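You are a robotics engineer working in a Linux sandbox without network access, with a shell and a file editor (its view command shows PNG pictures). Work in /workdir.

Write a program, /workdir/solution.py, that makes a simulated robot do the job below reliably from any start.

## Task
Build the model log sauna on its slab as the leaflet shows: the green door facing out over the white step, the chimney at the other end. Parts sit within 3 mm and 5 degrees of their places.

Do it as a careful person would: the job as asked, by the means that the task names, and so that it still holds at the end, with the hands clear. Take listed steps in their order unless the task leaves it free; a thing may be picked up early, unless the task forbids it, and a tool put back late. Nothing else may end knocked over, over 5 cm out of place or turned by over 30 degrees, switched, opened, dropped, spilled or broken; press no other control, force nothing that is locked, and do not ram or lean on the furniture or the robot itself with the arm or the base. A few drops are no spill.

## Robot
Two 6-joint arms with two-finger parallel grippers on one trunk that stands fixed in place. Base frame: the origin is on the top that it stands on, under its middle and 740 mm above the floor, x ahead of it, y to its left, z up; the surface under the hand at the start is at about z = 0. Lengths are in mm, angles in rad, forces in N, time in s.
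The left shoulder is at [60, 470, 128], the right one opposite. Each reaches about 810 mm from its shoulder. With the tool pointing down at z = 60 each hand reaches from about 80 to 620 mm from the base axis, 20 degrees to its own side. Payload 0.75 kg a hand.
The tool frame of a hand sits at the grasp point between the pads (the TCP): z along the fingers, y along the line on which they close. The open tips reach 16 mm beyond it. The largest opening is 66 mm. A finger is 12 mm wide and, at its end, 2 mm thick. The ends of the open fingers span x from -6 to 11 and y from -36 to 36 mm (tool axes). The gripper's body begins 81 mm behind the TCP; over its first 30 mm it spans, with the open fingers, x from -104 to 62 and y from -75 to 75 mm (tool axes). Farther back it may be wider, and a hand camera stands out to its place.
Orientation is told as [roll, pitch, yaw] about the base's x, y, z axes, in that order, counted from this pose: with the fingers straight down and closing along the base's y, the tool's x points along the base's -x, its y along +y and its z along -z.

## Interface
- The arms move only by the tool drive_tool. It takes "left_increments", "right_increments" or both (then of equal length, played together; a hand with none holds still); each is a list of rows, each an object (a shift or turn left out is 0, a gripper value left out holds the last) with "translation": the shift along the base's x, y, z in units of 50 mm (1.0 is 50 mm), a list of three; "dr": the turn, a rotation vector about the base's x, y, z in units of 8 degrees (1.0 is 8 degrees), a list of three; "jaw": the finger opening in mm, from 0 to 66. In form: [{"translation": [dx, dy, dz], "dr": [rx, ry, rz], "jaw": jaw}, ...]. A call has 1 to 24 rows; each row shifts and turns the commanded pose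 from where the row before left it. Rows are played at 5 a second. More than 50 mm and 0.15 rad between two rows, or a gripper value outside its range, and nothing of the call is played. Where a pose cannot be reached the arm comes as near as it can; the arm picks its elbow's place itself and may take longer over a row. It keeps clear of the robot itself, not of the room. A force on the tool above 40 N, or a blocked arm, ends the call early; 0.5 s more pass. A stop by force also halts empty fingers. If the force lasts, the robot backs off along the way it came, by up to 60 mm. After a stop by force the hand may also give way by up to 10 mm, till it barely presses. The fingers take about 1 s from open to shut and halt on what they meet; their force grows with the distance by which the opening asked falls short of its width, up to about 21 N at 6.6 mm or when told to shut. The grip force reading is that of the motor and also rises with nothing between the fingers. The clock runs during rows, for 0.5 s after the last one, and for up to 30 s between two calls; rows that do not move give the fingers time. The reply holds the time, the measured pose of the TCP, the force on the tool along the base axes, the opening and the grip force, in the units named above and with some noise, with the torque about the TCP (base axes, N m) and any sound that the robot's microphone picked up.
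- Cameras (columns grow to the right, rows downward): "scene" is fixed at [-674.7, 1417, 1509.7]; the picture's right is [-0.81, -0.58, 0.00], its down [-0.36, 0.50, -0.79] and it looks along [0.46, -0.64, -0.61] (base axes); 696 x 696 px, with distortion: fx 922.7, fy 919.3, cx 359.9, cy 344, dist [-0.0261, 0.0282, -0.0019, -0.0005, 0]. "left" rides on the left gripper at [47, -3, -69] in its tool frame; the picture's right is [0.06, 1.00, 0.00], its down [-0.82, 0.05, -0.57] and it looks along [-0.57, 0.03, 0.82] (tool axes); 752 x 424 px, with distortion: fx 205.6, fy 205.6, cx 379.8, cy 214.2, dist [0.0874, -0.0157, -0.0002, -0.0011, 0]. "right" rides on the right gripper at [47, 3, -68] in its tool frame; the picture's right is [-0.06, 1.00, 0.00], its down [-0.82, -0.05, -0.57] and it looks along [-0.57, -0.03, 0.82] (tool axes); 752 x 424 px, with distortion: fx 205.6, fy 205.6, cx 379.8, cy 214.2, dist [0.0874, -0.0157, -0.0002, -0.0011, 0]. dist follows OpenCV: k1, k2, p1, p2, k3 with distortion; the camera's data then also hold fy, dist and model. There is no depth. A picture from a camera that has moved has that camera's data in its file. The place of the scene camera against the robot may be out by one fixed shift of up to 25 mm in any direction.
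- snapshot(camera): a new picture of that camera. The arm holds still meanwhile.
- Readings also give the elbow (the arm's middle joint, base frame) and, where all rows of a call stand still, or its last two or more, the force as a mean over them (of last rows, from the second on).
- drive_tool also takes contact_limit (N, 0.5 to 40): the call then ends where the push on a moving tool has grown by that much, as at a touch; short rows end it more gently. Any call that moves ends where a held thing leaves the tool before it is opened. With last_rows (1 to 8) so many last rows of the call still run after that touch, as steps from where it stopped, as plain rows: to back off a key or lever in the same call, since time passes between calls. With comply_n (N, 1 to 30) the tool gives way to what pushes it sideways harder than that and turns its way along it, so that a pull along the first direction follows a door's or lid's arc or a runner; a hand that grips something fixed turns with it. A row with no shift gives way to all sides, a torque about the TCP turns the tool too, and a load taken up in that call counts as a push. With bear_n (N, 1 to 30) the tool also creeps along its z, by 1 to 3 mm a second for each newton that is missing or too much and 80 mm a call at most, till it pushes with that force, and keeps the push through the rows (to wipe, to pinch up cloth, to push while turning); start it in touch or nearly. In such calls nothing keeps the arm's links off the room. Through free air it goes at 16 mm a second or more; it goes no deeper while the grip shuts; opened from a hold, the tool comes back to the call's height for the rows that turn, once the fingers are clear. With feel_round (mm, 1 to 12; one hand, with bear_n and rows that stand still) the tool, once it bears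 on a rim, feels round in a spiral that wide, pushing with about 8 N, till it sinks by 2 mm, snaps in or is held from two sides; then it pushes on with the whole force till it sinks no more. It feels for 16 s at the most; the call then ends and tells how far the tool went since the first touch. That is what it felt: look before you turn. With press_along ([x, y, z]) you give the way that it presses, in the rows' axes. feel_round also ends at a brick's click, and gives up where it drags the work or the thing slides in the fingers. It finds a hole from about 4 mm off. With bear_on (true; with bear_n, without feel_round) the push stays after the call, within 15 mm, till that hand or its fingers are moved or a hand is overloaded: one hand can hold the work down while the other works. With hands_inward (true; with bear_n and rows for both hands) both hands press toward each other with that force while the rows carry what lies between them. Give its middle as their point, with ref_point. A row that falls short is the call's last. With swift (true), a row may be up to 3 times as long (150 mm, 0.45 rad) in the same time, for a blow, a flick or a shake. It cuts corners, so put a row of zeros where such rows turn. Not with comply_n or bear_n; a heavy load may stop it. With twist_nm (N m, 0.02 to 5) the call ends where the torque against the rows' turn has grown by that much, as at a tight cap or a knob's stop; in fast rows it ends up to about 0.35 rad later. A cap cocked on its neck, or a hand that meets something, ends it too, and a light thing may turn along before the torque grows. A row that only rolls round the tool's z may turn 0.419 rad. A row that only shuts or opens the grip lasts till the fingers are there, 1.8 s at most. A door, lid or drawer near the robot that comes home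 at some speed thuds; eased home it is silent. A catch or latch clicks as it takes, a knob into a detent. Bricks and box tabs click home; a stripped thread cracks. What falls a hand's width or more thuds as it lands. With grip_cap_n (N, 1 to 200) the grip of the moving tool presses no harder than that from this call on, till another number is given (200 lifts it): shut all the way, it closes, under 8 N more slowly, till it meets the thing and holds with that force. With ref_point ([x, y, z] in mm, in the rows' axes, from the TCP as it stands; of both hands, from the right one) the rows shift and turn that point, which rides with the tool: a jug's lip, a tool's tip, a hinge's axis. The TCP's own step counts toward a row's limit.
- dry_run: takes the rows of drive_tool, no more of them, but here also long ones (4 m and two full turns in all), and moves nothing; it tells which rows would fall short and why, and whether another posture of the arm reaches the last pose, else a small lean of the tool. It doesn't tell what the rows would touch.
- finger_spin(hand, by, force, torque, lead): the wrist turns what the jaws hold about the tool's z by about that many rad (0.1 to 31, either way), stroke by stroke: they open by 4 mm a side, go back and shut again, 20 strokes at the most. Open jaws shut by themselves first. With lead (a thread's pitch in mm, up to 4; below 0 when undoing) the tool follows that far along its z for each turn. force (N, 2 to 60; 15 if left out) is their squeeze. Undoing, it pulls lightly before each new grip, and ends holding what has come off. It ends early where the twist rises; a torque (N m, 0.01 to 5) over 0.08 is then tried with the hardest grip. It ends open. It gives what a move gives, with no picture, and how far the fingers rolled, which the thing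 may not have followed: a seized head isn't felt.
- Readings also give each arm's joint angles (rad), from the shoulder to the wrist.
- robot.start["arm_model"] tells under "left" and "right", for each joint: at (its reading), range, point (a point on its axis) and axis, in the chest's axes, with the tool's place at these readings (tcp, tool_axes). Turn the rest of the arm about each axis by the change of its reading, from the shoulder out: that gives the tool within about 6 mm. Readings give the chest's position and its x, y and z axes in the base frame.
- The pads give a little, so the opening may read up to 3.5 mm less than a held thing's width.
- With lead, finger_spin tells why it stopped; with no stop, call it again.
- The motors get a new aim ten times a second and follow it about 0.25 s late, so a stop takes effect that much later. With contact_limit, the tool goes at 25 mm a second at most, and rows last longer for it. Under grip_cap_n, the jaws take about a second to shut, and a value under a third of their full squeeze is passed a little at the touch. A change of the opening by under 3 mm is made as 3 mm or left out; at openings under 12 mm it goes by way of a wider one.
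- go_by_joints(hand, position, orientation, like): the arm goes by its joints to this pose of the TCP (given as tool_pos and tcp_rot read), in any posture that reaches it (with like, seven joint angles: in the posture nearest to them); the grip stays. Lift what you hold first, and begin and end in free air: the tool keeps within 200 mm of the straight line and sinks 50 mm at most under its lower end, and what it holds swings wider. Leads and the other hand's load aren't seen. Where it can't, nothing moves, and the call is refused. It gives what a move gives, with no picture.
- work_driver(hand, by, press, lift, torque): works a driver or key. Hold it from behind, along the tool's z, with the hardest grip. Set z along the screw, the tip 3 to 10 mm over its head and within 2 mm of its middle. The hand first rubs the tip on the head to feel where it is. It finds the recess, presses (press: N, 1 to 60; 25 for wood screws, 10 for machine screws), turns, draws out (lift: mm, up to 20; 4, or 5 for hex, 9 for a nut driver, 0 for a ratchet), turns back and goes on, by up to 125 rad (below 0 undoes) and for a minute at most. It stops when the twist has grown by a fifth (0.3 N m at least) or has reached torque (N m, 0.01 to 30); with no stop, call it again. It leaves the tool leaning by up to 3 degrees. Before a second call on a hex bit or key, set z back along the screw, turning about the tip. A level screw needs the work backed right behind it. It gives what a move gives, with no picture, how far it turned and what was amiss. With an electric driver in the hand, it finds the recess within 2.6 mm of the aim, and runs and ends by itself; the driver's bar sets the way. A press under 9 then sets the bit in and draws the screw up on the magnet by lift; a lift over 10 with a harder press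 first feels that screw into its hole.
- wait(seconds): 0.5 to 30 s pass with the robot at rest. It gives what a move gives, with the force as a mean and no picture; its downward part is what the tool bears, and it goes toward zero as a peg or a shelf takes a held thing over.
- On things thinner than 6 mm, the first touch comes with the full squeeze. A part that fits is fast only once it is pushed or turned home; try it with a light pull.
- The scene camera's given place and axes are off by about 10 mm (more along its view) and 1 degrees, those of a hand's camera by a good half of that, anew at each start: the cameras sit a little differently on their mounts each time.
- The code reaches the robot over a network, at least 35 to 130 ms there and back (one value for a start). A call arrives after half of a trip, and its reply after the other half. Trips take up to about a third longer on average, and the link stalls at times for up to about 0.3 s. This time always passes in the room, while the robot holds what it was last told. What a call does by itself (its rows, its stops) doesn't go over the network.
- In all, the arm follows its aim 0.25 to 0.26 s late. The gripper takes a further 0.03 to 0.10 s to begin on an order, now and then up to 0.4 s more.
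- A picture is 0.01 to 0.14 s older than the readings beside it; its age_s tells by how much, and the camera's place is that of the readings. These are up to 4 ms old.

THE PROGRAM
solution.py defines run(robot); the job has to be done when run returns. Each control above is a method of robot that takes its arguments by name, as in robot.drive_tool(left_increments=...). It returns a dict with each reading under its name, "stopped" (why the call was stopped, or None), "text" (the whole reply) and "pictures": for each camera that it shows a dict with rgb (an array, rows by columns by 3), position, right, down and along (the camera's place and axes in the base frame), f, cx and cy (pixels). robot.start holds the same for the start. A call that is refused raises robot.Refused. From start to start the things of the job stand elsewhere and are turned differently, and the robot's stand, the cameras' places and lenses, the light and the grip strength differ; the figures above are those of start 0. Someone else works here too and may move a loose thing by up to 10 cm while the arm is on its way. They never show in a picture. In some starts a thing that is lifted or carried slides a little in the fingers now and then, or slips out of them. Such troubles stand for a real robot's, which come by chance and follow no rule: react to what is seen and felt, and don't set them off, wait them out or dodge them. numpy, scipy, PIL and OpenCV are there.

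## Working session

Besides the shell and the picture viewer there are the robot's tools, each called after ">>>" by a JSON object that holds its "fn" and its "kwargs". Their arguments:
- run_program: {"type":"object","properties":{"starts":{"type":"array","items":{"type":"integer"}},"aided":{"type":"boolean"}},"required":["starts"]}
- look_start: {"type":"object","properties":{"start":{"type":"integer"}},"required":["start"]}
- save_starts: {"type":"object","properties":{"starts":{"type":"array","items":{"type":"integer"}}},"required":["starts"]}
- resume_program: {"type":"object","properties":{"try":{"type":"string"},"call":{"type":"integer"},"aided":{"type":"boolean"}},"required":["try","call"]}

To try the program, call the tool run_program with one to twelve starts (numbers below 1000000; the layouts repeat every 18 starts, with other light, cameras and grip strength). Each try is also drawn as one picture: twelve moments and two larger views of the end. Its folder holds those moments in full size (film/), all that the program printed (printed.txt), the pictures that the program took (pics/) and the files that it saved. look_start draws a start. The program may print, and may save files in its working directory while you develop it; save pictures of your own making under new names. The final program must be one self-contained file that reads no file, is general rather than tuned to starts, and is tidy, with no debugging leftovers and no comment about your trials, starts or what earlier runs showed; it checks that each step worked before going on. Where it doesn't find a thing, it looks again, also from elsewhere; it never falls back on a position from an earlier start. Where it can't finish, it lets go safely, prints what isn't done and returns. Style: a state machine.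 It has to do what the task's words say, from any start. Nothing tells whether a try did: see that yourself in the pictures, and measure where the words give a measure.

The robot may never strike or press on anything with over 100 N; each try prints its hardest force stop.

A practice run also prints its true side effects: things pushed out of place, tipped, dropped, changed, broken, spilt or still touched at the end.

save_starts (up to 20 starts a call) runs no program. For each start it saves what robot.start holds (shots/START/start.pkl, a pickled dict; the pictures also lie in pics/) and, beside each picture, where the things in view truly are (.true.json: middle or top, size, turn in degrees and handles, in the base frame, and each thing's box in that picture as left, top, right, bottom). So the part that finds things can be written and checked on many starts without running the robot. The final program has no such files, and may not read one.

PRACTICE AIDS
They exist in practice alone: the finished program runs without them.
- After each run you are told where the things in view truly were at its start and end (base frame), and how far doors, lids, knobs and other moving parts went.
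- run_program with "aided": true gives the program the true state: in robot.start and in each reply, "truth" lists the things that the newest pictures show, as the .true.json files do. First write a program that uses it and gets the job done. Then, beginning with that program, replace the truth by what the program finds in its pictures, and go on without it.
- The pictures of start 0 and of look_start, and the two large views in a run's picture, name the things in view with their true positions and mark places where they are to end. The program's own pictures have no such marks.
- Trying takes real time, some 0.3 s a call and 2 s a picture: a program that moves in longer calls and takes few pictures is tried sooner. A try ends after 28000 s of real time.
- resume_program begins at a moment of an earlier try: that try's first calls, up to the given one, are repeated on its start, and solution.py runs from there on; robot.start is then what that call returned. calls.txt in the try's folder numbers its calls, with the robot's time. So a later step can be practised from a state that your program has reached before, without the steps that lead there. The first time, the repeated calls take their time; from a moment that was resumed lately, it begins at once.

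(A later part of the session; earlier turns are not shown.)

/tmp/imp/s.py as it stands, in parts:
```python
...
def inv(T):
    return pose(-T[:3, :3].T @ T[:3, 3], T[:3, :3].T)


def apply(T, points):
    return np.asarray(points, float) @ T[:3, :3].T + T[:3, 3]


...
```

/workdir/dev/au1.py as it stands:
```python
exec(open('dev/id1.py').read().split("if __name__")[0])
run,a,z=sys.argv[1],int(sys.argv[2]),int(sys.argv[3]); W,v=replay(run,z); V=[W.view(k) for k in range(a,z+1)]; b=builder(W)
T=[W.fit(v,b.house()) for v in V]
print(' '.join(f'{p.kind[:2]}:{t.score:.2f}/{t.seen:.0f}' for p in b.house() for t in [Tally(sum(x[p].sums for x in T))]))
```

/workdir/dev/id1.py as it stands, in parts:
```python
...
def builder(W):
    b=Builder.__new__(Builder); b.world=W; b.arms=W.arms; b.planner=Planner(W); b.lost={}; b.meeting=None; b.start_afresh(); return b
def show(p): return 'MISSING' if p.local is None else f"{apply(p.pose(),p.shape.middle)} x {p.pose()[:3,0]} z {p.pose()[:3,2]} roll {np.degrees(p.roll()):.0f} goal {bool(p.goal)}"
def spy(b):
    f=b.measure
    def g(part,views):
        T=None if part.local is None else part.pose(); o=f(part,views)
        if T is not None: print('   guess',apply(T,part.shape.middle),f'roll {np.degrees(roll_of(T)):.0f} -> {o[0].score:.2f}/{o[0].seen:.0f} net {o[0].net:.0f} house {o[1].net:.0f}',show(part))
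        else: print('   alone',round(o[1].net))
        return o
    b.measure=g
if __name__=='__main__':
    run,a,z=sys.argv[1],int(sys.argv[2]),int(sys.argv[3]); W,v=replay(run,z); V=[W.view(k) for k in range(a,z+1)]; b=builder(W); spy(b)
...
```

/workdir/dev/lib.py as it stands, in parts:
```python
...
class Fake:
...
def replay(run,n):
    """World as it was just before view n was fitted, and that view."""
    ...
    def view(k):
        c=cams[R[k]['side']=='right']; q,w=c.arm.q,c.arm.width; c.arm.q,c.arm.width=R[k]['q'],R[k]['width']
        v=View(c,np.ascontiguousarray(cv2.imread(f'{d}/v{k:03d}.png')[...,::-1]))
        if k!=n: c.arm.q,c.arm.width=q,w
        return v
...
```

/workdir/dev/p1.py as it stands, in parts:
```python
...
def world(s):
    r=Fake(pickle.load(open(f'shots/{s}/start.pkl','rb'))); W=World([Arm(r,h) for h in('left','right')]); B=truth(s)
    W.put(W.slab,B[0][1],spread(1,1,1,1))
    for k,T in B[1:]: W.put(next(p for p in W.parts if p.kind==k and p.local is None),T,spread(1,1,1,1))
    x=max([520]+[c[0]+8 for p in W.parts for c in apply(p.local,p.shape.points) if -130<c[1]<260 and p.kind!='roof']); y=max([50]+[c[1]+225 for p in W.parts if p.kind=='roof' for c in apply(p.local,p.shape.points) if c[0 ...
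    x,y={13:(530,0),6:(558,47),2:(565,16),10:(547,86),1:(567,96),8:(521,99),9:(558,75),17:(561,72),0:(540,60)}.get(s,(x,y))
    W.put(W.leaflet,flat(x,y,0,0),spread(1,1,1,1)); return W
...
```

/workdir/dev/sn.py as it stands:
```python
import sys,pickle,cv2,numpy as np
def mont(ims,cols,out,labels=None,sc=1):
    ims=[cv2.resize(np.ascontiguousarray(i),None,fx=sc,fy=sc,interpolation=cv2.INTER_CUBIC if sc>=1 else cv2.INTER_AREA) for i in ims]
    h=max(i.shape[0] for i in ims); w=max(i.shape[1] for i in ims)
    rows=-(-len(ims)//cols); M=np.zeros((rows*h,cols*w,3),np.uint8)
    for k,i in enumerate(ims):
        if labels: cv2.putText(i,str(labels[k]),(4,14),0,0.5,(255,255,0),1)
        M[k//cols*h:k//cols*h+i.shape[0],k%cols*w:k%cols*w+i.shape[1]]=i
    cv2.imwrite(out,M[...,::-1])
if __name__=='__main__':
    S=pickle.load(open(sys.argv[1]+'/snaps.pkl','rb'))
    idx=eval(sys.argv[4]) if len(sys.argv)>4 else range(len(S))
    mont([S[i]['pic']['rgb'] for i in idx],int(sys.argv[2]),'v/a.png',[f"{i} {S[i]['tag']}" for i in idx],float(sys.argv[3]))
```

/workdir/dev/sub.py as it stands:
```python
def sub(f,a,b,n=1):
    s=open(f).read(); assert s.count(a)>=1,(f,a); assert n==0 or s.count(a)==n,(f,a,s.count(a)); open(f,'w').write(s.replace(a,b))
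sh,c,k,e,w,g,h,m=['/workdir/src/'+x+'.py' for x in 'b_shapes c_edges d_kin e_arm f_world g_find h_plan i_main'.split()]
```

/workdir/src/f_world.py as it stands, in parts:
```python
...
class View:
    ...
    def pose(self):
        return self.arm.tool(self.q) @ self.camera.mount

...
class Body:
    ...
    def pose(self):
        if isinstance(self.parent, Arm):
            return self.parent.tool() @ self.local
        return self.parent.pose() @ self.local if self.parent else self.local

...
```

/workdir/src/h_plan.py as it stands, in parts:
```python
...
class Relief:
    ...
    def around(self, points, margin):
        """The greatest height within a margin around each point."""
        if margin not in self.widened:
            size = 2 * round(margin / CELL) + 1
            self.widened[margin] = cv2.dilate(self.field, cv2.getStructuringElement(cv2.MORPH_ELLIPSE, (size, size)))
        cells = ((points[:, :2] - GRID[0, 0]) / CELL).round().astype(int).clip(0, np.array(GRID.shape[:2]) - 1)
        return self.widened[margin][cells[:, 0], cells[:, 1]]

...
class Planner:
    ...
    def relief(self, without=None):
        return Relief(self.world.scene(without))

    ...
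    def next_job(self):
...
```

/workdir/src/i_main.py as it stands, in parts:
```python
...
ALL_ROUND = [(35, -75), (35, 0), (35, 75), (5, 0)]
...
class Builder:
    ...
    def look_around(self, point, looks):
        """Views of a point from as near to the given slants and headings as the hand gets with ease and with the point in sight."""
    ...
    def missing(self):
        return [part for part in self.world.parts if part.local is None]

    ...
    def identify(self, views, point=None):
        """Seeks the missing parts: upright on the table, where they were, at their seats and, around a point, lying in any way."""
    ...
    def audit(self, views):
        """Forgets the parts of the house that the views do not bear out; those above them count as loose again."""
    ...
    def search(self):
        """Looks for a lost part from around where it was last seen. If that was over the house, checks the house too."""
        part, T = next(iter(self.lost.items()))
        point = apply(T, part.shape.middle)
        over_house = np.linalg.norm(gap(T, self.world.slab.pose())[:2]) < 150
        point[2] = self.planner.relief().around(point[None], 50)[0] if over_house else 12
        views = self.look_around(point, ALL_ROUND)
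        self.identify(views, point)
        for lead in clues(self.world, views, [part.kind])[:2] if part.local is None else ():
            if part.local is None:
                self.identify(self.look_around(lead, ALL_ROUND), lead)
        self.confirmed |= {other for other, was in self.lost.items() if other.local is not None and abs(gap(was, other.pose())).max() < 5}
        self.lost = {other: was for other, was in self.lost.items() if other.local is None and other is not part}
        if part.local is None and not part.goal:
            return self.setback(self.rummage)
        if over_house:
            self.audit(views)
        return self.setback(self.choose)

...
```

```bash
cd /workdir; sed -n 290,335p src/i_main.py; cat src/a_head.py; cat src/h_plan.py
```

```text
            if roll is not None:
                world.put(part, rolled(inv(self.job.grip.pose), roll), ROLLED, self.arm)
            unseen = world.state()
            if roll is None:
                world.loosen(part, doubt)
            score = self.measure(part, [view])[0].score - handicap
            if score <= FITS:
                world.restore(unseen)
            fits.append((max(score, FITS - handicap) - self.width_misfit(part), score > FITS, world.state()))
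            if fits[-1][0] > 0.75:
                break
        _, seen, best = max(fits, key=lambda fit: fit[0])
        world.restore(best)
        return seen

    def width_misfit(self, part):
        """How much the fingers' opening speaks against the pose of a held part."""
        width = max(sum(part.shape.span(inv(part.local) @ pose(PAD + (0, 0, z)))) for z in (-6, 0, 6))
        return 0.1 * np.clip(abs(width - PAD_GIVE - self.arm.width) - 1, 0, 2.5)

    def hand_empty(self):
        return self.arm.width < 5

    def askew(self):
        """Whether a log is caught across its corners: it then holds the fingers wider apart than it is high."""
        return self.job.part.kind in LOGS and self.arm.width > np.ptp(self.job.part.shape.points[:, 2]) - 0.5

    def misheld(self):
        """Whether the held part has no place yet, or lies in the hand so that it cannot be brought there."""
        job, local = self.job, self.job.part.local
        if job.place is None or (job.goal and (abs(local[1, 2]) > 0.25 or self.askew())):
            return True
        slid = np.linalg.norm(step_of(local @ job.grip.pose) * (1, 1, 1, 80, 80, 80)) > 6
        tool = raised(self.place(), 0 if job.goal else 4) @ inv(local)
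        return slid and np.isinf(effort(self.arm, tool, job.grip, self.planner.relief(without=job.part)))

    # ---- states

    def survey(self):
        """Looks over the whole table, learns the arms' errors from the slab and finds the parts."""
        world, views = self.world, []
        for self.arm in self.arms:
            self.go(mirrored(self.arm, PARKED))
        for arm in self.arms:
            own = self.sweep(arm)
            if not self.sweeps:
"""Builds the model log sauna with two arms, guided by their hand cameras."""
import itertools
from collections import namedtuple
from contextlib import suppress

import cv2
import numpy as np
from scipy.ndimage import distance_transform_edt, gaussian_filter, map_coordinates
from scipy.optimize import least_squares
from scipy.spatial import ConvexHull, KDTree
from scipy.spatial.transform import Rotation


# ---------------------------------------------------------------- poses

def pose(at=(0, 0, 0), turn=(0, 0, 0)):
    """4 x 4 pose from a position and a rotation vector or matrix."""
    T = np.eye(4)
    T[:3, :3] = turn if np.ndim(turn) == 2 else cv2.Rodrigues(np.array(turn, float))[0]
    T[:3, 3] = at
    return T


def flat(x, y, z, yaw):
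    return pose((x, y, z), (0, 0, yaw))


def inv(T):
    return pose(-T[:3, :3].T @ T[:3, 3], T[:3, :3].T)


def apply(T, points):
    return np.asarray(points, float) @ T[:3, :3].T + T[:3, 3]


def rotvec(R):
    return Rotation.from_matrix(R[:3, :3]).as_rotvec()


def nudge(step):
    """Pose of a small step (shift, rotation vector)."""
    return pose(step[:3], step[3:])


def step_of(T):
    return np.r_[T[:3, 3], rotvec(T)]


def adjoint(T):
    """Carries a small step from T's own frame into its parent's."""
    R = T[:3, :3]
    return np.block([[R, np.cross(T[:3, 3], R.T).T], [np.zeros((3, 3)), R]])


def rolled(T, angle):
    return T @ pose(turn=(angle, 0, 0))


def roll_of(T):
    """How far a pose is turned about its own x from where its y is level."""
    return np.arctan2(T[2, 1], T[2, 2])


def unit(v):
    return v / np.maximum(np.linalg.norm(v, axis=-1, keepdims=True), 1e-12)


def ramp(value, low, high):
    return np.clip((value - low) / (high - low), 0, 1)




# ---------------------------------------------------------------- the leaflet's steps

class Goal:
    """A part's place in the slab's frame, where the step lies toward -y."""

    def __init__(self, kind, x, y, z, yaw=0):
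        self.kind, self.place = kind, flat(x, y + DIM['house_y'], z, np.radians(yaw))


ROOF, CHIMNEY = Goal('roof', 0, 0, 89.6), Goal('chimney', 0, 50, 144.2)
COURSES = [[Goal('long', -55, 0, 30, 90), Goal('long', 55, 0, 30, 90)],
           [Goal('door', 0, -70, 42), Goal('short', 0, 70, 42)],
           [Goal('long', -55, 0, 54, 90), Goal('long', 55, 0, 54, 90)],
           [Goal('door', 0, -70, 66), Goal('short', 0, 70, 66)],
           [Goal('long', -55, 0, 78, 90), Goal('long', 55, 0, 78, 90)],
           [Goal('gable', 0, -70, 78.3), Goal('gable', 0, 70, 78.3)],
           [Goal('beam', 0, 0, 126, 90)], [ROOF], [CHIMNEY]]
LEVEL = {goal: level for level, course in enumerate(COURSES) for goal in course}
TURNS = dict(long=2, short=2, door=1, gable=2, beam=2, roof=1, chimney=4)                  # how many turns look alike
SINKS = dict(long=5.7, short=5.7, door=5.7, gable=5.7, beam=12., roof=10., chimney=12.5)   # how far a part sinks into its seat
NOTCH_PLAY = 0.7


def alike(kind, T):
    """The poses that look the same as T for a kind of part."""
    return [T @ flat(0, 0, 0, 2 * np.pi * k / TURNS[kind]) for k in range(TURNS[kind])]


def seated(shape, seat, T):
    """Whether a part at this pose is down in a seat."""
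    points = 0.7 * np.array(box(*zip(shape.low, shape.high)))
    return abs(apply(T, points) - apply(seat, points)).max() < 2.9


# ---------------------------------------------------------------- grips and room

PAD = np.array([3., 0, 8])                             # the middle of the pads, in the tool's frame
PAD_GIVE = 1.1                                         # how much less than a held part's width the opening reads
JAW_ROOM = 18.                                         # how much wider than a part the jaws open
HOVER = 40.                                            # the height over a grip or a seat at which the tool arrives
BODY = np.array(box(np.linspace(-40, 62, 7), np.linspace(-75, 75, 9), (-81, -130))
                + box((-104, -85, -60), np.linspace(-35, 35, 5), (-81, -130)) + box((-45, 0, 45), (-45, 0, 45), (-170, -210))
                + box([64], (-21, 0, 21), [-57]) + box([77], (-21, 0, 21), [-76]))


def fingers(width):
    """Points on the fingers at an opening, in the tool's frame."""
    points = np.linspace(box((-2, 3, 8), (0, 1.5), [15.7]), box((-26, -2, 22), (6, 31), [-50]), 16).reshape(-1, 3)
    return np.vstack([(points + (0, width / 2, 0)) * (1, s, 1) for s in (-1, 1)])


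def hand(width):
    return np.vstack([BODY, fingers(width)])


class Grip:
    """A way to hold a shape: the pads close along the y of a frame on it, and the tool leans about that line."""

    def __init__(self, shape, frame, lean, cost):
        left, right = shape.span(frame)
        self.width, self.opening = left + right, min(left + right + JAW_ROOM, OPEN)
        self.frame = frame @ pose((0, (right - left) / 2, 0))
        self.pose = self.frame @ pose(turn=(0, lean, 0)) @ DOWN @ pose(-PAD)
        self.cost, self.fingers = cost + (lean / 0.5) ** 2, fingers(self.opening)
        self.possible = shape.depth(apply(self.pose, fingers(self.width))).max() < 0.5 and shape.depth(apply(self.pose, BODY)).max() < -8

    def tilted(self, angle):
        """The tool's pose on the part, leaning sideways; the part lines up with the pads as it is lifted."""
        return rolled(self.frame, angle) @ inv(self.frame) @ self.pose


def grips_of(kind, height, offsets, turns=((0, 0), (180, 0)), lever=30, most=45):
    """Grips at a height, at offsets along the part and at turns (degrees, with their cost)."""
    frames = [(flat(0, 0, height, np.radians(turn)) @ pose((offset, 0, 0)), cost + (offset / lever) ** 2)
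              for turn, cost in turns for offset in offsets]
    grips = [Grip(SHAPES[kind], frame, lean, cost) for frame, cost in frames for lean in np.radians(np.arange(-most, most + 1, 7.5))]
    return [grip for grip in grips if grip.possible]


ALONG = (-30, -15, 0, 15, 30)
GRIPS = dict(long=grips_of('long', 0.5, (-87, -48, *ALONG, 48, 87)), short=grips_of('short', 0.5, (-72, *ALONG, 72)),
             door=grips_of('door', 0.5, (-72, -31, -8, 0, 8, 31, 72)),
             gable=grips_of('gable', 33, ALONG), beam=grips_of('beam', 3, (-87, -48, *ALONG, 48, 87)),
             roof=grips_of('roof', 62, (-24, -12, 0, 12, 24), ((90, 1), (270, 0)), 15),
             chimney=grips_of('chimney', 27, [0], [(turn, 0) for turn in (0, 90, 180, 270)], most=90))
EDGEWISE = [Grip(SHAPES['gable'], rolled(flat(0, 0, 20, turn), roll) @ pose((32 * s, 0, 1.5)), lean * s, 0)     # for a gable that lies flat
            for s, turn, roll, lean in itertools.product((-1, 1), (0, np.pi), (-np.pi / 2, np.pi / 2), (0, 0.35))]


def retreat(arm, tool):
    """The way by which a hand leaves a hand-over: back along its fingers, then toward its own side."""
    back = tool @ pose((0, 0, -55))
    return back, pose((0, 90 * arm.sign, 0)) @ back


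def takers(part, first):
    """The ways for a second hand to take a part from a first grip, as (cost, the part's pose in the first hand, grip)."""
    others, found = KDTree(hand(first.opening)), []
    for local, grip in itertools.product([part.local, part.local @ pose(turn=(0, np.pi, 0))][:1 + (part.kind in LOGS)], GRIPS[part.kind]):
        room = others.query(apply(local @ grip.pose, hand(grip.opening)))[0].min()
        if room > 18 and (local @ grip.pose)[2, 2] > -0.6:
            found.append((grip.cost + (55 / room) ** 3, local, grip))
    return sorted(found, key=lambda choice: choice[0])


class Relief:
    """How high things reach over each cell of the table."""

    def __init__(self, scene):
        field = np.where((GRID[..., 0] > 790) | (abs(GRID[..., 1]) > 690), 400., 0)
        for middle, radius, height in ROBOT_FEET:
            field[np.linalg.norm(GRID - middle, axis=-1) < radius] = height
        sky = np.array([0, 0, 1e6])
        for shape, T in scene:
            corners = apply(T, shape.points)[:, :2]
            under = ((GRID > corners.min(0)) & (GRID < corners.max(0))).all(-1)
            rays = np.c_[GRID[under], np.zeros(under.sum())] - sky
            field[under] = np.maximum(field[under], sky[2] * (1 - shape.cast(apply(inv(T), sky), rays @ T[:3, :3])[0]))
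        self.field, self.widened = field.astype(np.float32), {}

    def around(self, points, margin):
        """The greatest height within a margin around each point."""
        if margin not in self.widened:
            size = 2 * round(margin / CELL) + 1
            self.widened[margin] = cv2.dilate(self.field, cv2.getStructuringElement(cv2.MORPH_ELLIPSE, (size, size)))
        cells = ((points[:, :2] - GRID[0, 0]) / CELL).round().astype(int).clip(0, np.array(GRID.shape[:2]) - 1)
        return self.widened[margin][cells[:, 0], cells[:, 1]]

    def room(self, points, margin):
        return (points[:, 2] - self.around(points, margin)).min()


def effort(arm, tool, grip, relief):
    """The cost of coming down to a tool pose with a grip's opening; infinite where it cannot be done."""
    if arm.chain.slack(tool) < -20:
        return np.inf
    tips, body = apply(tool, grip.fingers), apply(tool, BODY)
    if relief.room(tips, 2.5) < 1 or relief.room(body, 7.5) < 7:
        return np.inf
    slack, q = min(arm.slack(raised(tool, HOVER)), arm.foot_room(tool) + 6), arm.joints(raised(tool, HOVER / 2))
    if slack < 6 or (q < arm.chain.limits[:, 0] + 0.08).any() or (q > arm.chain.limits[:, 1] - 0.08).any():
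        return np.inf
    trouble = sum(np.exp(-((gap(T, tool) * (1, 1, 0, 80, 80, 80) / 25) ** 2).sum()) for T in arm.troubles)
    return (25 / slack) ** 2 + (relief.room(tips, 5) < 1) + 2 * (relief.room(body, 15) < 15) + 4 * trouble


def way(arm, corners, points, relief):
    """The cost and the poses of a way past some corners. The joints turn evenly, and the tool rises where its points come near something."""
    path = [corners[0]]
    for A, B in zip(corners, corners[1:]):
        q, turn = arm.joints(A), arm.joints(B) - arm.joints(A)
        count = int(np.ceil(max(abs(turn).max() / 0.055, np.linalg.norm(gap(A, B)[:3]) / 14) - 1e-3))
        path += [arm.tool(q + turn * (k + 1) / count) for k in range(count)]
    path, index = np.array(path), np.arange(len(path))
    path[:, 2, 3] = np.linspace(corners[0][2, 3], corners[-1][2, 3], len(path))
    margins, low = (2.5 + 5 * np.minimum(index, index[::-1])).clip(0, 12.5), path[:, 2, 3].copy()
    lift = np.array([max(0, 22 - relief.room(apply(T, points), margin)) for T, margin in zip(path, margins)])
    path[:, 2, 3] += (lift - 10 * (abs(index - index[:, None]) - 1).clip(0)).max(1)
    cost = len(path) + (path[:, 2, 3] - low).max() / 4 + 3 * max(map(arm.overreach, path[1:-1]), default=0)
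    return cost, [arm.within_reach(T) for T in [*path[:-1:2], path[-1]]]


def route(arm, target, points, relief):
    """Poses on the way to a target: the direct way, or one that swings round nearer to the shoulder."""
    here = arm.tool()
    best = way(arm, [here, target], points, relief)
    for radius in (480, 420, 360, 300) if best[0] > 2 * len(best[1]) + 10 else ():
        corners = [arm.drawn_in(T, arm.radius(T) - radius) for T in (here, target)]
        best = min(best, way(arm, [here, *corners, target], points, relief), key=lambda choice: choice[0])
    return best[1] + [target]


# ---------------------------------------------------------------- choosing the next move

# The pick is the tool's pose on the part. The place is in the slab's frame if there is a goal, else on the table.
Job = namedtuple('Job', 'cost arm part grip pick goal place')
Hold = namedtuple('Hold', 'cost arm grip pose')
Meeting = namedtuple('Meeting', 'cost tool local grip')  # the giver's tool pose, the part's pose in it and the taker's grip
EASY, DETOUR = 4.5, 2.                                 # a cost that is always accepted, and the extra cost of a move by way of the table
SPOTS = np.array(list(itertools.product(range(140, 581, 40), range(-520, 521, 40))))
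MEETING_PLACES = [flat(x, y, 0, yaw) @ pose(turn=(0, pitch, 0))
                  for x, y, yaw, pitch in itertools.product(range(200, 441, 60), range(-240, 241, 80), (-0.5, 0, 0.5), (-0.4, 0, 0.4))]


def cheapest(choices):
    return min((choice for choice in choices if choice and np.isfinite(choice.cost)), key=lambda choice: choice.cost, default=None)


class Planner:
    def __init__(self, world):
        self.world, self.foreseen = world, {}

    def open_goals(self):
        return [goal for goal in LEVEL if all(part.goal is not goal for part in self.world.parts)]

    def loose(self, kind=None):
        return [part for part in self.world.parts if part.local is not None and not part.goal and kind in (None, part.kind)]

    def relief(self, without=None):
        return Relief(self.world.scene(without))

    def future(self, goal):
        """The relief as it will be when a goal's turn comes."""
        world, later = self.world, {other.kind for other in LEVEL if LEVEL[other] >= LEVEL[goal]}
        staying = [body for body in world.known() if body.kind in later | {'slab', 'leaflet'}]
        built = [(SHAPES[other.kind], world.slab.pose() @ other.place) for other in LEVEL if LEVEL[other] < LEVEL[goal]]
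        return Relief([(body.shape, body.pose()) for body in staying] + built)

    def pick(self, arm, T, grip, relief):
        """The best way to take a part at this pose with this grip."""
        straight = Hold(effort(arm, T @ grip.pose, grip, relief), arm, grip, grip.pose)
        if not -50 < arm.chain.slack(T @ grip.pose) < 35:
            return straight
        poses = [(grip.tilted(angle), 1 + 100 * angle ** 2) for angle in (-0.22, -0.12, 0.12, 0.22)]
        return min([straight] + [Hold(cost + effort(arm, T @ G, grip, relief), arm, grip, G) for G, cost in poses], key=lambda hold: hold.cost)

    def picks(self, part, relief):
        holds = [self.pick(arm, part.stance(), grip, relief) for arm in self.world.arms for grip in GRIPS[part.kind]]
        return sorted((hold for hold in holds if np.isfinite(hold.cost)), key=lambda hold: hold.cost + hold.grip.cost)

    def seatings(self, goal, relief):
        """The ways to hold a part at its goal, the best first."""
        holds = [Hold(grip.cost + effort(arm, T @ grip.pose, grip, relief), arm, grip, T)
                 for T in alike(goal.kind, self.world.slab.pose() @ goal.place) for arm in self.world.arms for grip in GRIPS[goal.kind]]
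        return sorted((hold for hold in holds if np.isfinite(hold.cost)), key=lambda hold: hold.cost)

    def straight(self, parts, goal, relief):
        """The best way to take one of the parts to a goal in one move."""
        best = None
        for cost, arm, grip, T in self.seatings(goal, relief):
            for part in parts if not best or cost < best.cost else ():
                pick = self.pick(arm, part.stance(), grip, relief)
                swing = abs(arm.joints(part.stance() @ pick.pose) - arm.joints(T @ grip.pose)).sum()
                best = cheapest([best, Job(cost + 0.7 * pick.cost + 0.25 * swing, arm, part, grip, pick.pose, goal, inv(self.world.slab.pose()) @ T)])
        return best

    def spots(self, part, reliefs, turn=(0, 0, 0)):
        """Free places on the table for a part, the nearest first."""
        rest = resting(part.shape, turn)
        for spot in SPOTS[np.linalg.norm(SPOTS - part.pose()[:2, 3], axis=1).argsort()]:
            for yaw in np.radians(np.arange(0, 360, 30)):
                T = flat(*spot, 0, yaw) @ rest
                if all(relief.around(apply(T, part.shape.wires), 35).max() < 1 for relief in reliefs):
                    yield T

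    def staged(self, part, relief, turn=(0, 0, 0)):
        """The best way to set a part down on the table, upright or with a turn, where it will be easy to take to its goal."""
        goal = next(goal for goal in self.open_goals() if goal.kind == part.kind)
        later, jobs = self.future(goal), []
        picks, seatings = self.picks(part, relief)[:24], self.seatings(goal, later)[:12]
        for T in self.spots(part, (relief, later), turn) if picks else ():
            onward = min((cost + 0.7 * effort(arm, T @ grip.pose, grip, later) for cost, arm, grip, _ in seatings), default=np.inf)
            if np.isfinite(onward):
                jobs.append(cheapest(Job(DETOUR + onward + 0.5 * (grip.cost + cost + effort(arm, T @ grip.pose, grip, relief)),
                                         arm, part, grip, G, None, T) for cost, arm, grip, G in picks))
            if sum(job is not None for job in jobs) > 60:
                break
        return cheapest(jobs)

    def retrieved(self, part):
        """The best way just to get hold of a part, if need be with one finger slipping in close along its side."""
        relief, jobs = self.relief(without=part), []
        for grip, shift in itertools.product(GRIPS[part.kind] + EDGEWISE * (part.kind == 'gable'), (-10, -7, -4, 0, 4, 7, 10)):
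            pick = grip.pose @ pose((0, shift, 0))
            tips = apply(part.stance() @ pick, grip.fingers)
            brushing = sum((relief.around(tips, margin) + 1 - tips[:, 2]).clip(0).mean() for margin in (0, 2.5, 5))
            jobs += [Job(grip.cost + (shift / 4) ** 2 + 40 * brushing + effort(arm, raised(part.stance() @ pick, 15), grip, relief),
                         arm, part, grip, pick, None, None) for arm in self.world.arms if tips[:, 2].min() > 0]
        return cheapest(jobs)

    def cleared(self, part, relief):
        """The best way to move aside a neighbour that keeps the fingers from a part."""
        near = [other for other in self.loose() if other is not part and np.linalg.norm(gap(other.pose(), part.pose())[:2]) < 200]
        return cheapest(self.staged(other, relief) for other in near if self.picks(part, self.relief(without=other)))

    def early(self, goal, relief):
        """A move that takes the part for a late goal out of where the growing house would hem it in."""
        for part in self.loose(goal.kind):
            if np.linalg.norm(self.foreseen.get(part, np.inf) - part.pose()[:3, 3]) > 10:
                self.foreseen[part] = part.pose()[:3, 3]
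                job = self.straight([part], goal, self.future(goal))
                if not job or job.cost > EASY:
                    job = cheapest([job, self.staged(part, relief)])
                    return job if job and not job.goal else None

    def put_down(self, job, roll):
        """The job changed so that its part, which is in the hand, is set down on the table at a roll."""
        relief = self.relief(without=job.part)
        jobs = (job._replace(cost=effort(job.arm, raised(T, 4) @ inv(job.part.local), job.grip, relief), goal=None, place=T)
                for T in self.spots(job.part, [relief], (roll, 0, 0)))
        return cheapest(itertools.islice((job for job in jobs if np.isfinite(job.cost)), 30))

    def meeting(self, job, taker):
        """The best way to pass the job's part to the other arm: each wrist on its own side, and as low as there is room for both hands."""
        relief, points, choices = self.relief(without=job.part), hand(OPEN), []
        for (cost, local, grip), place in itertools.product(takers(job.part, job.grip)[:6], MEETING_PLACES):
            second = local @ grip.pose
            up, across = -unit(second[:3, 2] + (0, 0, 1)), unit(second[:3, 2] - (0, 0, 1)) * job.arm.sign
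            first = place @ inv(pose(local[:3, 3], np.c_[np.cross(across, up), across, up]))
            stops = [(arm, T) for arm, tool in ((job.arm, first), (taker, first @ second)) for T in (tool, *retreat(arm, tool))]
            swept = np.vstack([apply(first @ local, job.part.shape.wires)] + [apply(T, points) for _, T in stops])
            height = max(110, 45 - relief.room(swept, 35))
            strain = sum(effort(arm, raised(T, height), grip, relief) for arm, T in stops[::3])
            if np.isfinite(strain):
                strain += sum(arm.overreach(raised(T, height)) + (0.3 / max(arm.joints(raised(T, height))[4], 0.01)) ** 2 for arm, T in stops)
                choices.append(Meeting(cost + strain + height / 30, raised(first, height), local, grip))
        return cheapest(choices)

    def below(self, goal):
        return [part for part in self.world.parts if part.goal and LEVEL[part.goal] == LEVEL[goal] - 1]

    def seat(self, goal, place):
        """Where a part comes to rest: as near to its place as the notches below it allow; the chimney goes with the roof."""
        below = self.below(goal)
        if not below or goal.kind == 'roof':
            return place
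        if goal.kind == 'chimney':
            return below[0].local @ inv(ROOF.place) @ place
        off = np.mean([gap(part.goal.place, part.local)[:3] for part in below], axis=0) * (1, 1, 0)
        return pose(off - off.clip(-NOTCH_PLAY, NOTCH_PLAY)) @ place

    def astray(self, part):
        """Whether a loose part lies on the slab or on another part."""
        slab, points = self.world.slab, part.points()
        on_slab = (abs(apply(inv(slab.pose()), points)[:, :2]) < slab.shape.high[:2]).all(1).any()
        return on_slab or points[:, 2].max() > np.ptp(part.shape.points[:, 2]) + 8

    def due(self):
        """The open goals of the leaflet's present step."""
        goals = self.open_goals()
        return [goal for goal in goals if LEVEL[goal] == LEVEL[goals[0]]]

    def next_job(self):
        relief, now = self.relief(), self.due()
        for part in sorted(filter(self.astray, self.loose()), key=lambda part: -apply(part.pose(), part.shape.middle)[2]):
            around = self.relief(without=part)
            job = (cheapest(self.straight([part], goal, around) for goal in now if goal.kind == part.kind)
                   or self.staged(part, around) or self.retrieved(part))
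            if job:
                return job
        for goal in self.open_goals()[len(now):]:
            job = KIT[goal.kind] == 1 and self.early(goal, relief)
            if job:
                return job
        job = cheapest(self.straight(self.loose(goal.kind), goal, relief) for goal in now)
        if job and job.cost < EASY:
            return job
        parts = {part for goal in now for part in self.loose(goal.kind)}
        return (cheapest([job] + [self.staged(part, relief) for part in parts]) or cheapest(self.cleared(part, relief) for part in parts)
                or cheapest(self.staged(part, relief, part.stance()[:3, :3]) for part in parts) or cheapest(map(self.retrieved, parts)))
```

```bash
cd /workdir; export OMP_NUM_THREADS=1 OPENBLAS_NUM_THREADS=1; cat dev/lib.py; for a in "024_start220 104 107" "024_start234 109 112" "024_start238 39 42" "024_start241 49 52" "024_start241 80 83" "024_start238 122 125" "024_start235 104 107"; do echo $a; timeout 100 python dev/au1.py $a 2>&1 | tail -2; done
```

```text
import pickle,sys,json,time,glob
exec(''.join(open(f).read() for f in sorted(glob.glob('/workdir/src/[a-h]_*.py'))))
np.set_printoptions(precision=2,suppress=True,linewidth=200)
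sys.path.insert(0,'/workdir/dev')
from sn import mont
KIND={'slate slab':'slab','long log':'long','short log':'short','door log':'door','gable':'gable','ridge beam':'beam','model roof':'roof','model chimney':'chimney'}
REST={'long':11.7,'short':11.7,'door':11.7,'beam':8.5}
def yaw_of(T): return np.arctan2(T[1,0],T[0,0])
def wrap(a,p=2*np.pi): return (a+p/2)%p-p/2
def truth_bodies(things):
    out=[]
    for t in things:
        k=KIND.get(t['name'])
        if k:
            T=flat(t['centre'][0],t['centre'][1],REST.get(k,0),np.radians(t['yaw']))
            if k=='door': T=T@pose((0,1.5,0))
            out.append([k,T])
    return out
def truth(s): return truth_bodies(json.load(open(f'/workdir/shots/{s%18}/pics/000_scene.true.json'))['things'])
def cam_pose(p):
    U,_,V=np.linalg.svd(np.c_[p['right'],p['down'],p['along']]); return pose(p['position'],U@V)
def prep(p): return p['rgb'].astype(np.float32)+BLACK_LEVEL
def draw(rgb,o,sc=2,crop=None,gain=1.3):
    im=cv2.resize((255*(rgb/255.)**(1/gain)).astype(np.uint8),None,fx=sc,fy=sc,interpolation=cv2.INTER_CUBIC)
    for i in range(len(o.pixel)):
        p=(o.pixel[i]+.5)*sc-.5
        w=o.weight[i] if hasattr(o,'weight') else 1
        if hasattr(o,'offset') and w>0:
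            q=p+o.offset[i]*o.normal[i]*sc; cv2.line(im,tuple(np.round(p*16).astype(int).tolist()),tuple(np.round(q*16).astype(int).tolist()),(255,0,255),1,cv2.LINE_8,4)
        cv2.circle(im,tuple(np.round(p*16).astype(int).tolist()),16,(0,255,0) if w>.5 else (0,255,255) if w>0 else (255,0,0),-1,cv2.LINE_8,4)
    if crop: im=im[crop[1]*sc:crop[3]*sc,crop[0]*sc:crop[2]*sc]
    return np.ascontiguousarray(im)
class Fake:
    def __init__(s,start): s.start=start
def load(run):
    st=pickle.load(open(f'/workdir/runs/{run}/start.pkl','rb')); S=pickle.load(open(f'/workdir/runs/{run}/snaps.pkl','rb')); r=Fake(st)
    arms=[Arm(r,h) for h in('left','right')]; cams={a.side:Camera(r,a) for a in arms}; V=[]
    for x in S:
        c=cams[x['hand']]; c.arm.q=x['q']; c.arm.width=x['width']; V.append(View(c,x['pic']['rgb']))
    for c in cams.values(): c.calibrate([v for v in V if v.camera is c])
    return World(arms),V,truth(int(run.split('start')[1]))
SURVEYS=sorted(p.split('/')[-2] for p in glob.glob('/workdir/runs/*/start.pkl'))
def load_cal(run):
    W,V,B=load(run)
    for a,e in zip(W.arms,pickle.load(open(f'/workdir/runs/{run}/errors.pkl','rb'))): a.errors=np.r_[e[:-6],np.zeros(6)]
    return W,V,B
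def DEBUG(*a): pass
def report(W,B):
    out=[]
    for p in [W.slab]+W.parts:
        if p.local is None: out.append(p.kind+':MISSING'); continue
        T=p.pose(); k,X=min(B,key=lambda b:np.linalg.norm(b[1][:2,3]-T[:2,3])); D=inv(inv(B[0][1])@X)@inv(W.slab.pose())@T if p is not W.slab else inv(X)@T
        per=dict(door=2,roof=2,slab=2,chimney=.5).get(k,1)*np.pi
        out.append(f"{p.kind[:2]}{'' if k==p.kind else '!='+k.upper()} {np.linalg.norm(D[:2,3]):.0f}/{np.degrees(wrap(yaw_of(D),per)):.0f}")
    return ', '.join(out)
def replay(run,n):
    """World as it was just before view n was fitted, and that view."""
    d=glob.glob(f'/workdir/runs/{run}*')[0]; R=pickle.load(open(d+'/rec.pkl','rb')); r=Fake(pickle.load(open(d+'/start.pkl','rb')))
    arms=[Arm(r,h) for h in('left','right')]; cams=[Camera(r,a) for a in arms]; W=World(arms); x=R[n]; set_world(W,cams,x['world'])
    def view(k):
        c=cams[R[k]['side']=='right']; q,w=c.arm.q,c.arm.width; c.arm.q,c.arm.width=R[k]['q'],R[k]['width']
        v=View(c,np.ascontiguousarray(cv2.imread(f'{d}/v{k:03d}.png')[...,::-1]))
        if k!=n: c.arm.q,c.arm.width=q,w
        return v
    W.view,W.R,W.cams=view,R,cams
    return W,view(n)
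def set_world(W,cams,s):
    goals=list(LEVEL)
    for k,a in enumerate(W.arms): a.errors,a.lead,a.aim,cams[k].mount=s['errors'][k],s['lead'][k],s['aim'][k],s['mounts'][k]
    W.cov=s['cov'].astype(float)
    for b,(p,l,g) in zip([W.slab,W.leaflet]+W.parts,s['bodies']): b.parent,b.local,b.goal={None:None,'slab':W.slab,'left':W.arms[0],'right':W.arms[1]}[p],l,None if g is None else goals[g]
024_start220 104 107
sl:0.93/6 lo:0.00/0 lo:0.00/0 lo:0.00/0 lo:1.00/2 lo:1.00/4 lo:1.00/3 do:0.00/0 do:0.00/0 sh:0.00/0 sh:0.00/0 ga:0.00/0 ga:0.00/0 be:0.00/0
024_start234 109 112
sl:0.81/188 lo:0.64/24 lo:0.37/3 lo:0.99/7 lo:0.67/9 lo:0.87/64 lo:1.00/5 do:0.94/8 do:0.96/8 sh:0.92/26 sh:0.80/14 ga:0.60/3 ga:0.00/0 be:0.00/0 ro:0.63/554
024_start238 39 42
sl:0.94/182 lo:0.77/99 lo:0.62/23 do:0.91/56
024_start241 49 52
sl:0.77/269 lo:0.50/24 lo:0.38/16 lo:0.67/91 do:0.54/34 sh:0.91/73
024_start241 80 83
sl:0.93/146 lo:0.90/17 lo:0.90/15 lo:0.84/30 lo:0.87/47 do:0.95/37 sh:1.00/8
024_start238 122 125
sl:0.29/33 lo:0.01/3 lo:0.04/8 lo:0.00/0 lo:0.00/0 lo:0.00/0 lo:0.00/0 do:0.00/0 do:0.00/0 sh:0.00/0 sh:0.00/0 ga:0.00/0 ga:0.00/0 be:0.00/0 ro:0.28/648
024_start235 104 107
sl:0.19/11 lo:0.00/0 lo:0.00/0 lo:0.00/0 lo:0.00/0 lo:0.00/0 lo:0.00/0 do:0.00/0 do:0.00/0 sh:0.00/0 sh:0.00/0 ga:0.00/0 ga:0.00/0 be:0.00/0 ro:0.20/643
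```

```bash
cd /workdir; export OMP_NUM_THREADS=1 OPENBLAS_NUM_THREADS=1; python - <<'E'
exec(open('dev/sub.py').read())
sub(m,"""        views = self.look_around(point, ALL_ROUND)
        self.identify(views, point)
        for lead""","""        views = self.look_around(point, ALL_ROUND)
        if over_house and self.world.roof.goal:
            self.audit(views)
        self.identify(views, point)
        for lead""")
E
cat > dev/se1.py <<'E'
exec(open('dev/id1.py').read().split("if __name__")[0])
run,a,z=sys.argv[1],int(sys.argv[2]),int(sys.argv[3]); W,v=replay(run,z); V=[W.view(k) for k in range(a,z+1)]; b=builder(W); spy(b); b.refits=0
print([ (p.kind) for p in b.missing()])
pt=apply(W.slab.pose(),(0,58,167)); pt[2]=b.planner.relief().around(pt[None],50)[0]
b.audit(V); print('lost',[p.kind for p in b.lost]); t=time.time(); b.identify(V,pt); print(round(time.time()-t),'s')
for p in (W.roof,W.chimney): print(p.kind,show(p), None if p.local is None else apply(inv(W.slab.pose()),p.pose()[:3,3]), p.parent and p.parent.kind)
if not b.missing():
    j=b.planner.next_job(); print(j and (j.part.kind,j.arm.side,j.cost,bool(j.goal)))
E
(timeout 280 python dev/se1.py 024_start238 122 125 > /tmp/a1.txt 2>&1 &) ; timeout 280 python dev/sv1.py 024_start239 2>&1 | tail -8; cat /tmp/a1.txt
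```

```text
    short [ 332.4  -165.05] -3 score 0.61 mark 0.00/0 seen 192
    short [ 332.65 -163.16] -3 score 0.62 mark 0.00/0 seen 192
    short [ 332.43 -167.05] -6 score 0.51 mark 0.00/0 seen 204
    short [ 332.41 -162.83] -4 score 0.63 mark 0.00/0 seen 191
    short [ 332.23 -166.76] -3 score 0.61 mark 0.00/0 seen 192
    short [ 296.04 -248.02] 2 score 0.76 mark 0.00/0 seen 164
    door [285.02 401.96] 91 score 0.90 mark 0.87/16 seen 156
024_start239 102 sl 3/0, lo 2/-1, lo 2/-1, lo 2/-0, lo 2/-0, lo 1/-0, lo 2/-0, do 4/-1, do 3/-0, sh 3/0, sh 3/-0, ga 4/-0, ga 3/-0, be 4/-0, ro 4/-0, ch 2/-1
```

```bash
cd /workdir; sleep 45; cat /tmp/a1.txt | cut -c1-220
```

```text
(no output)
```

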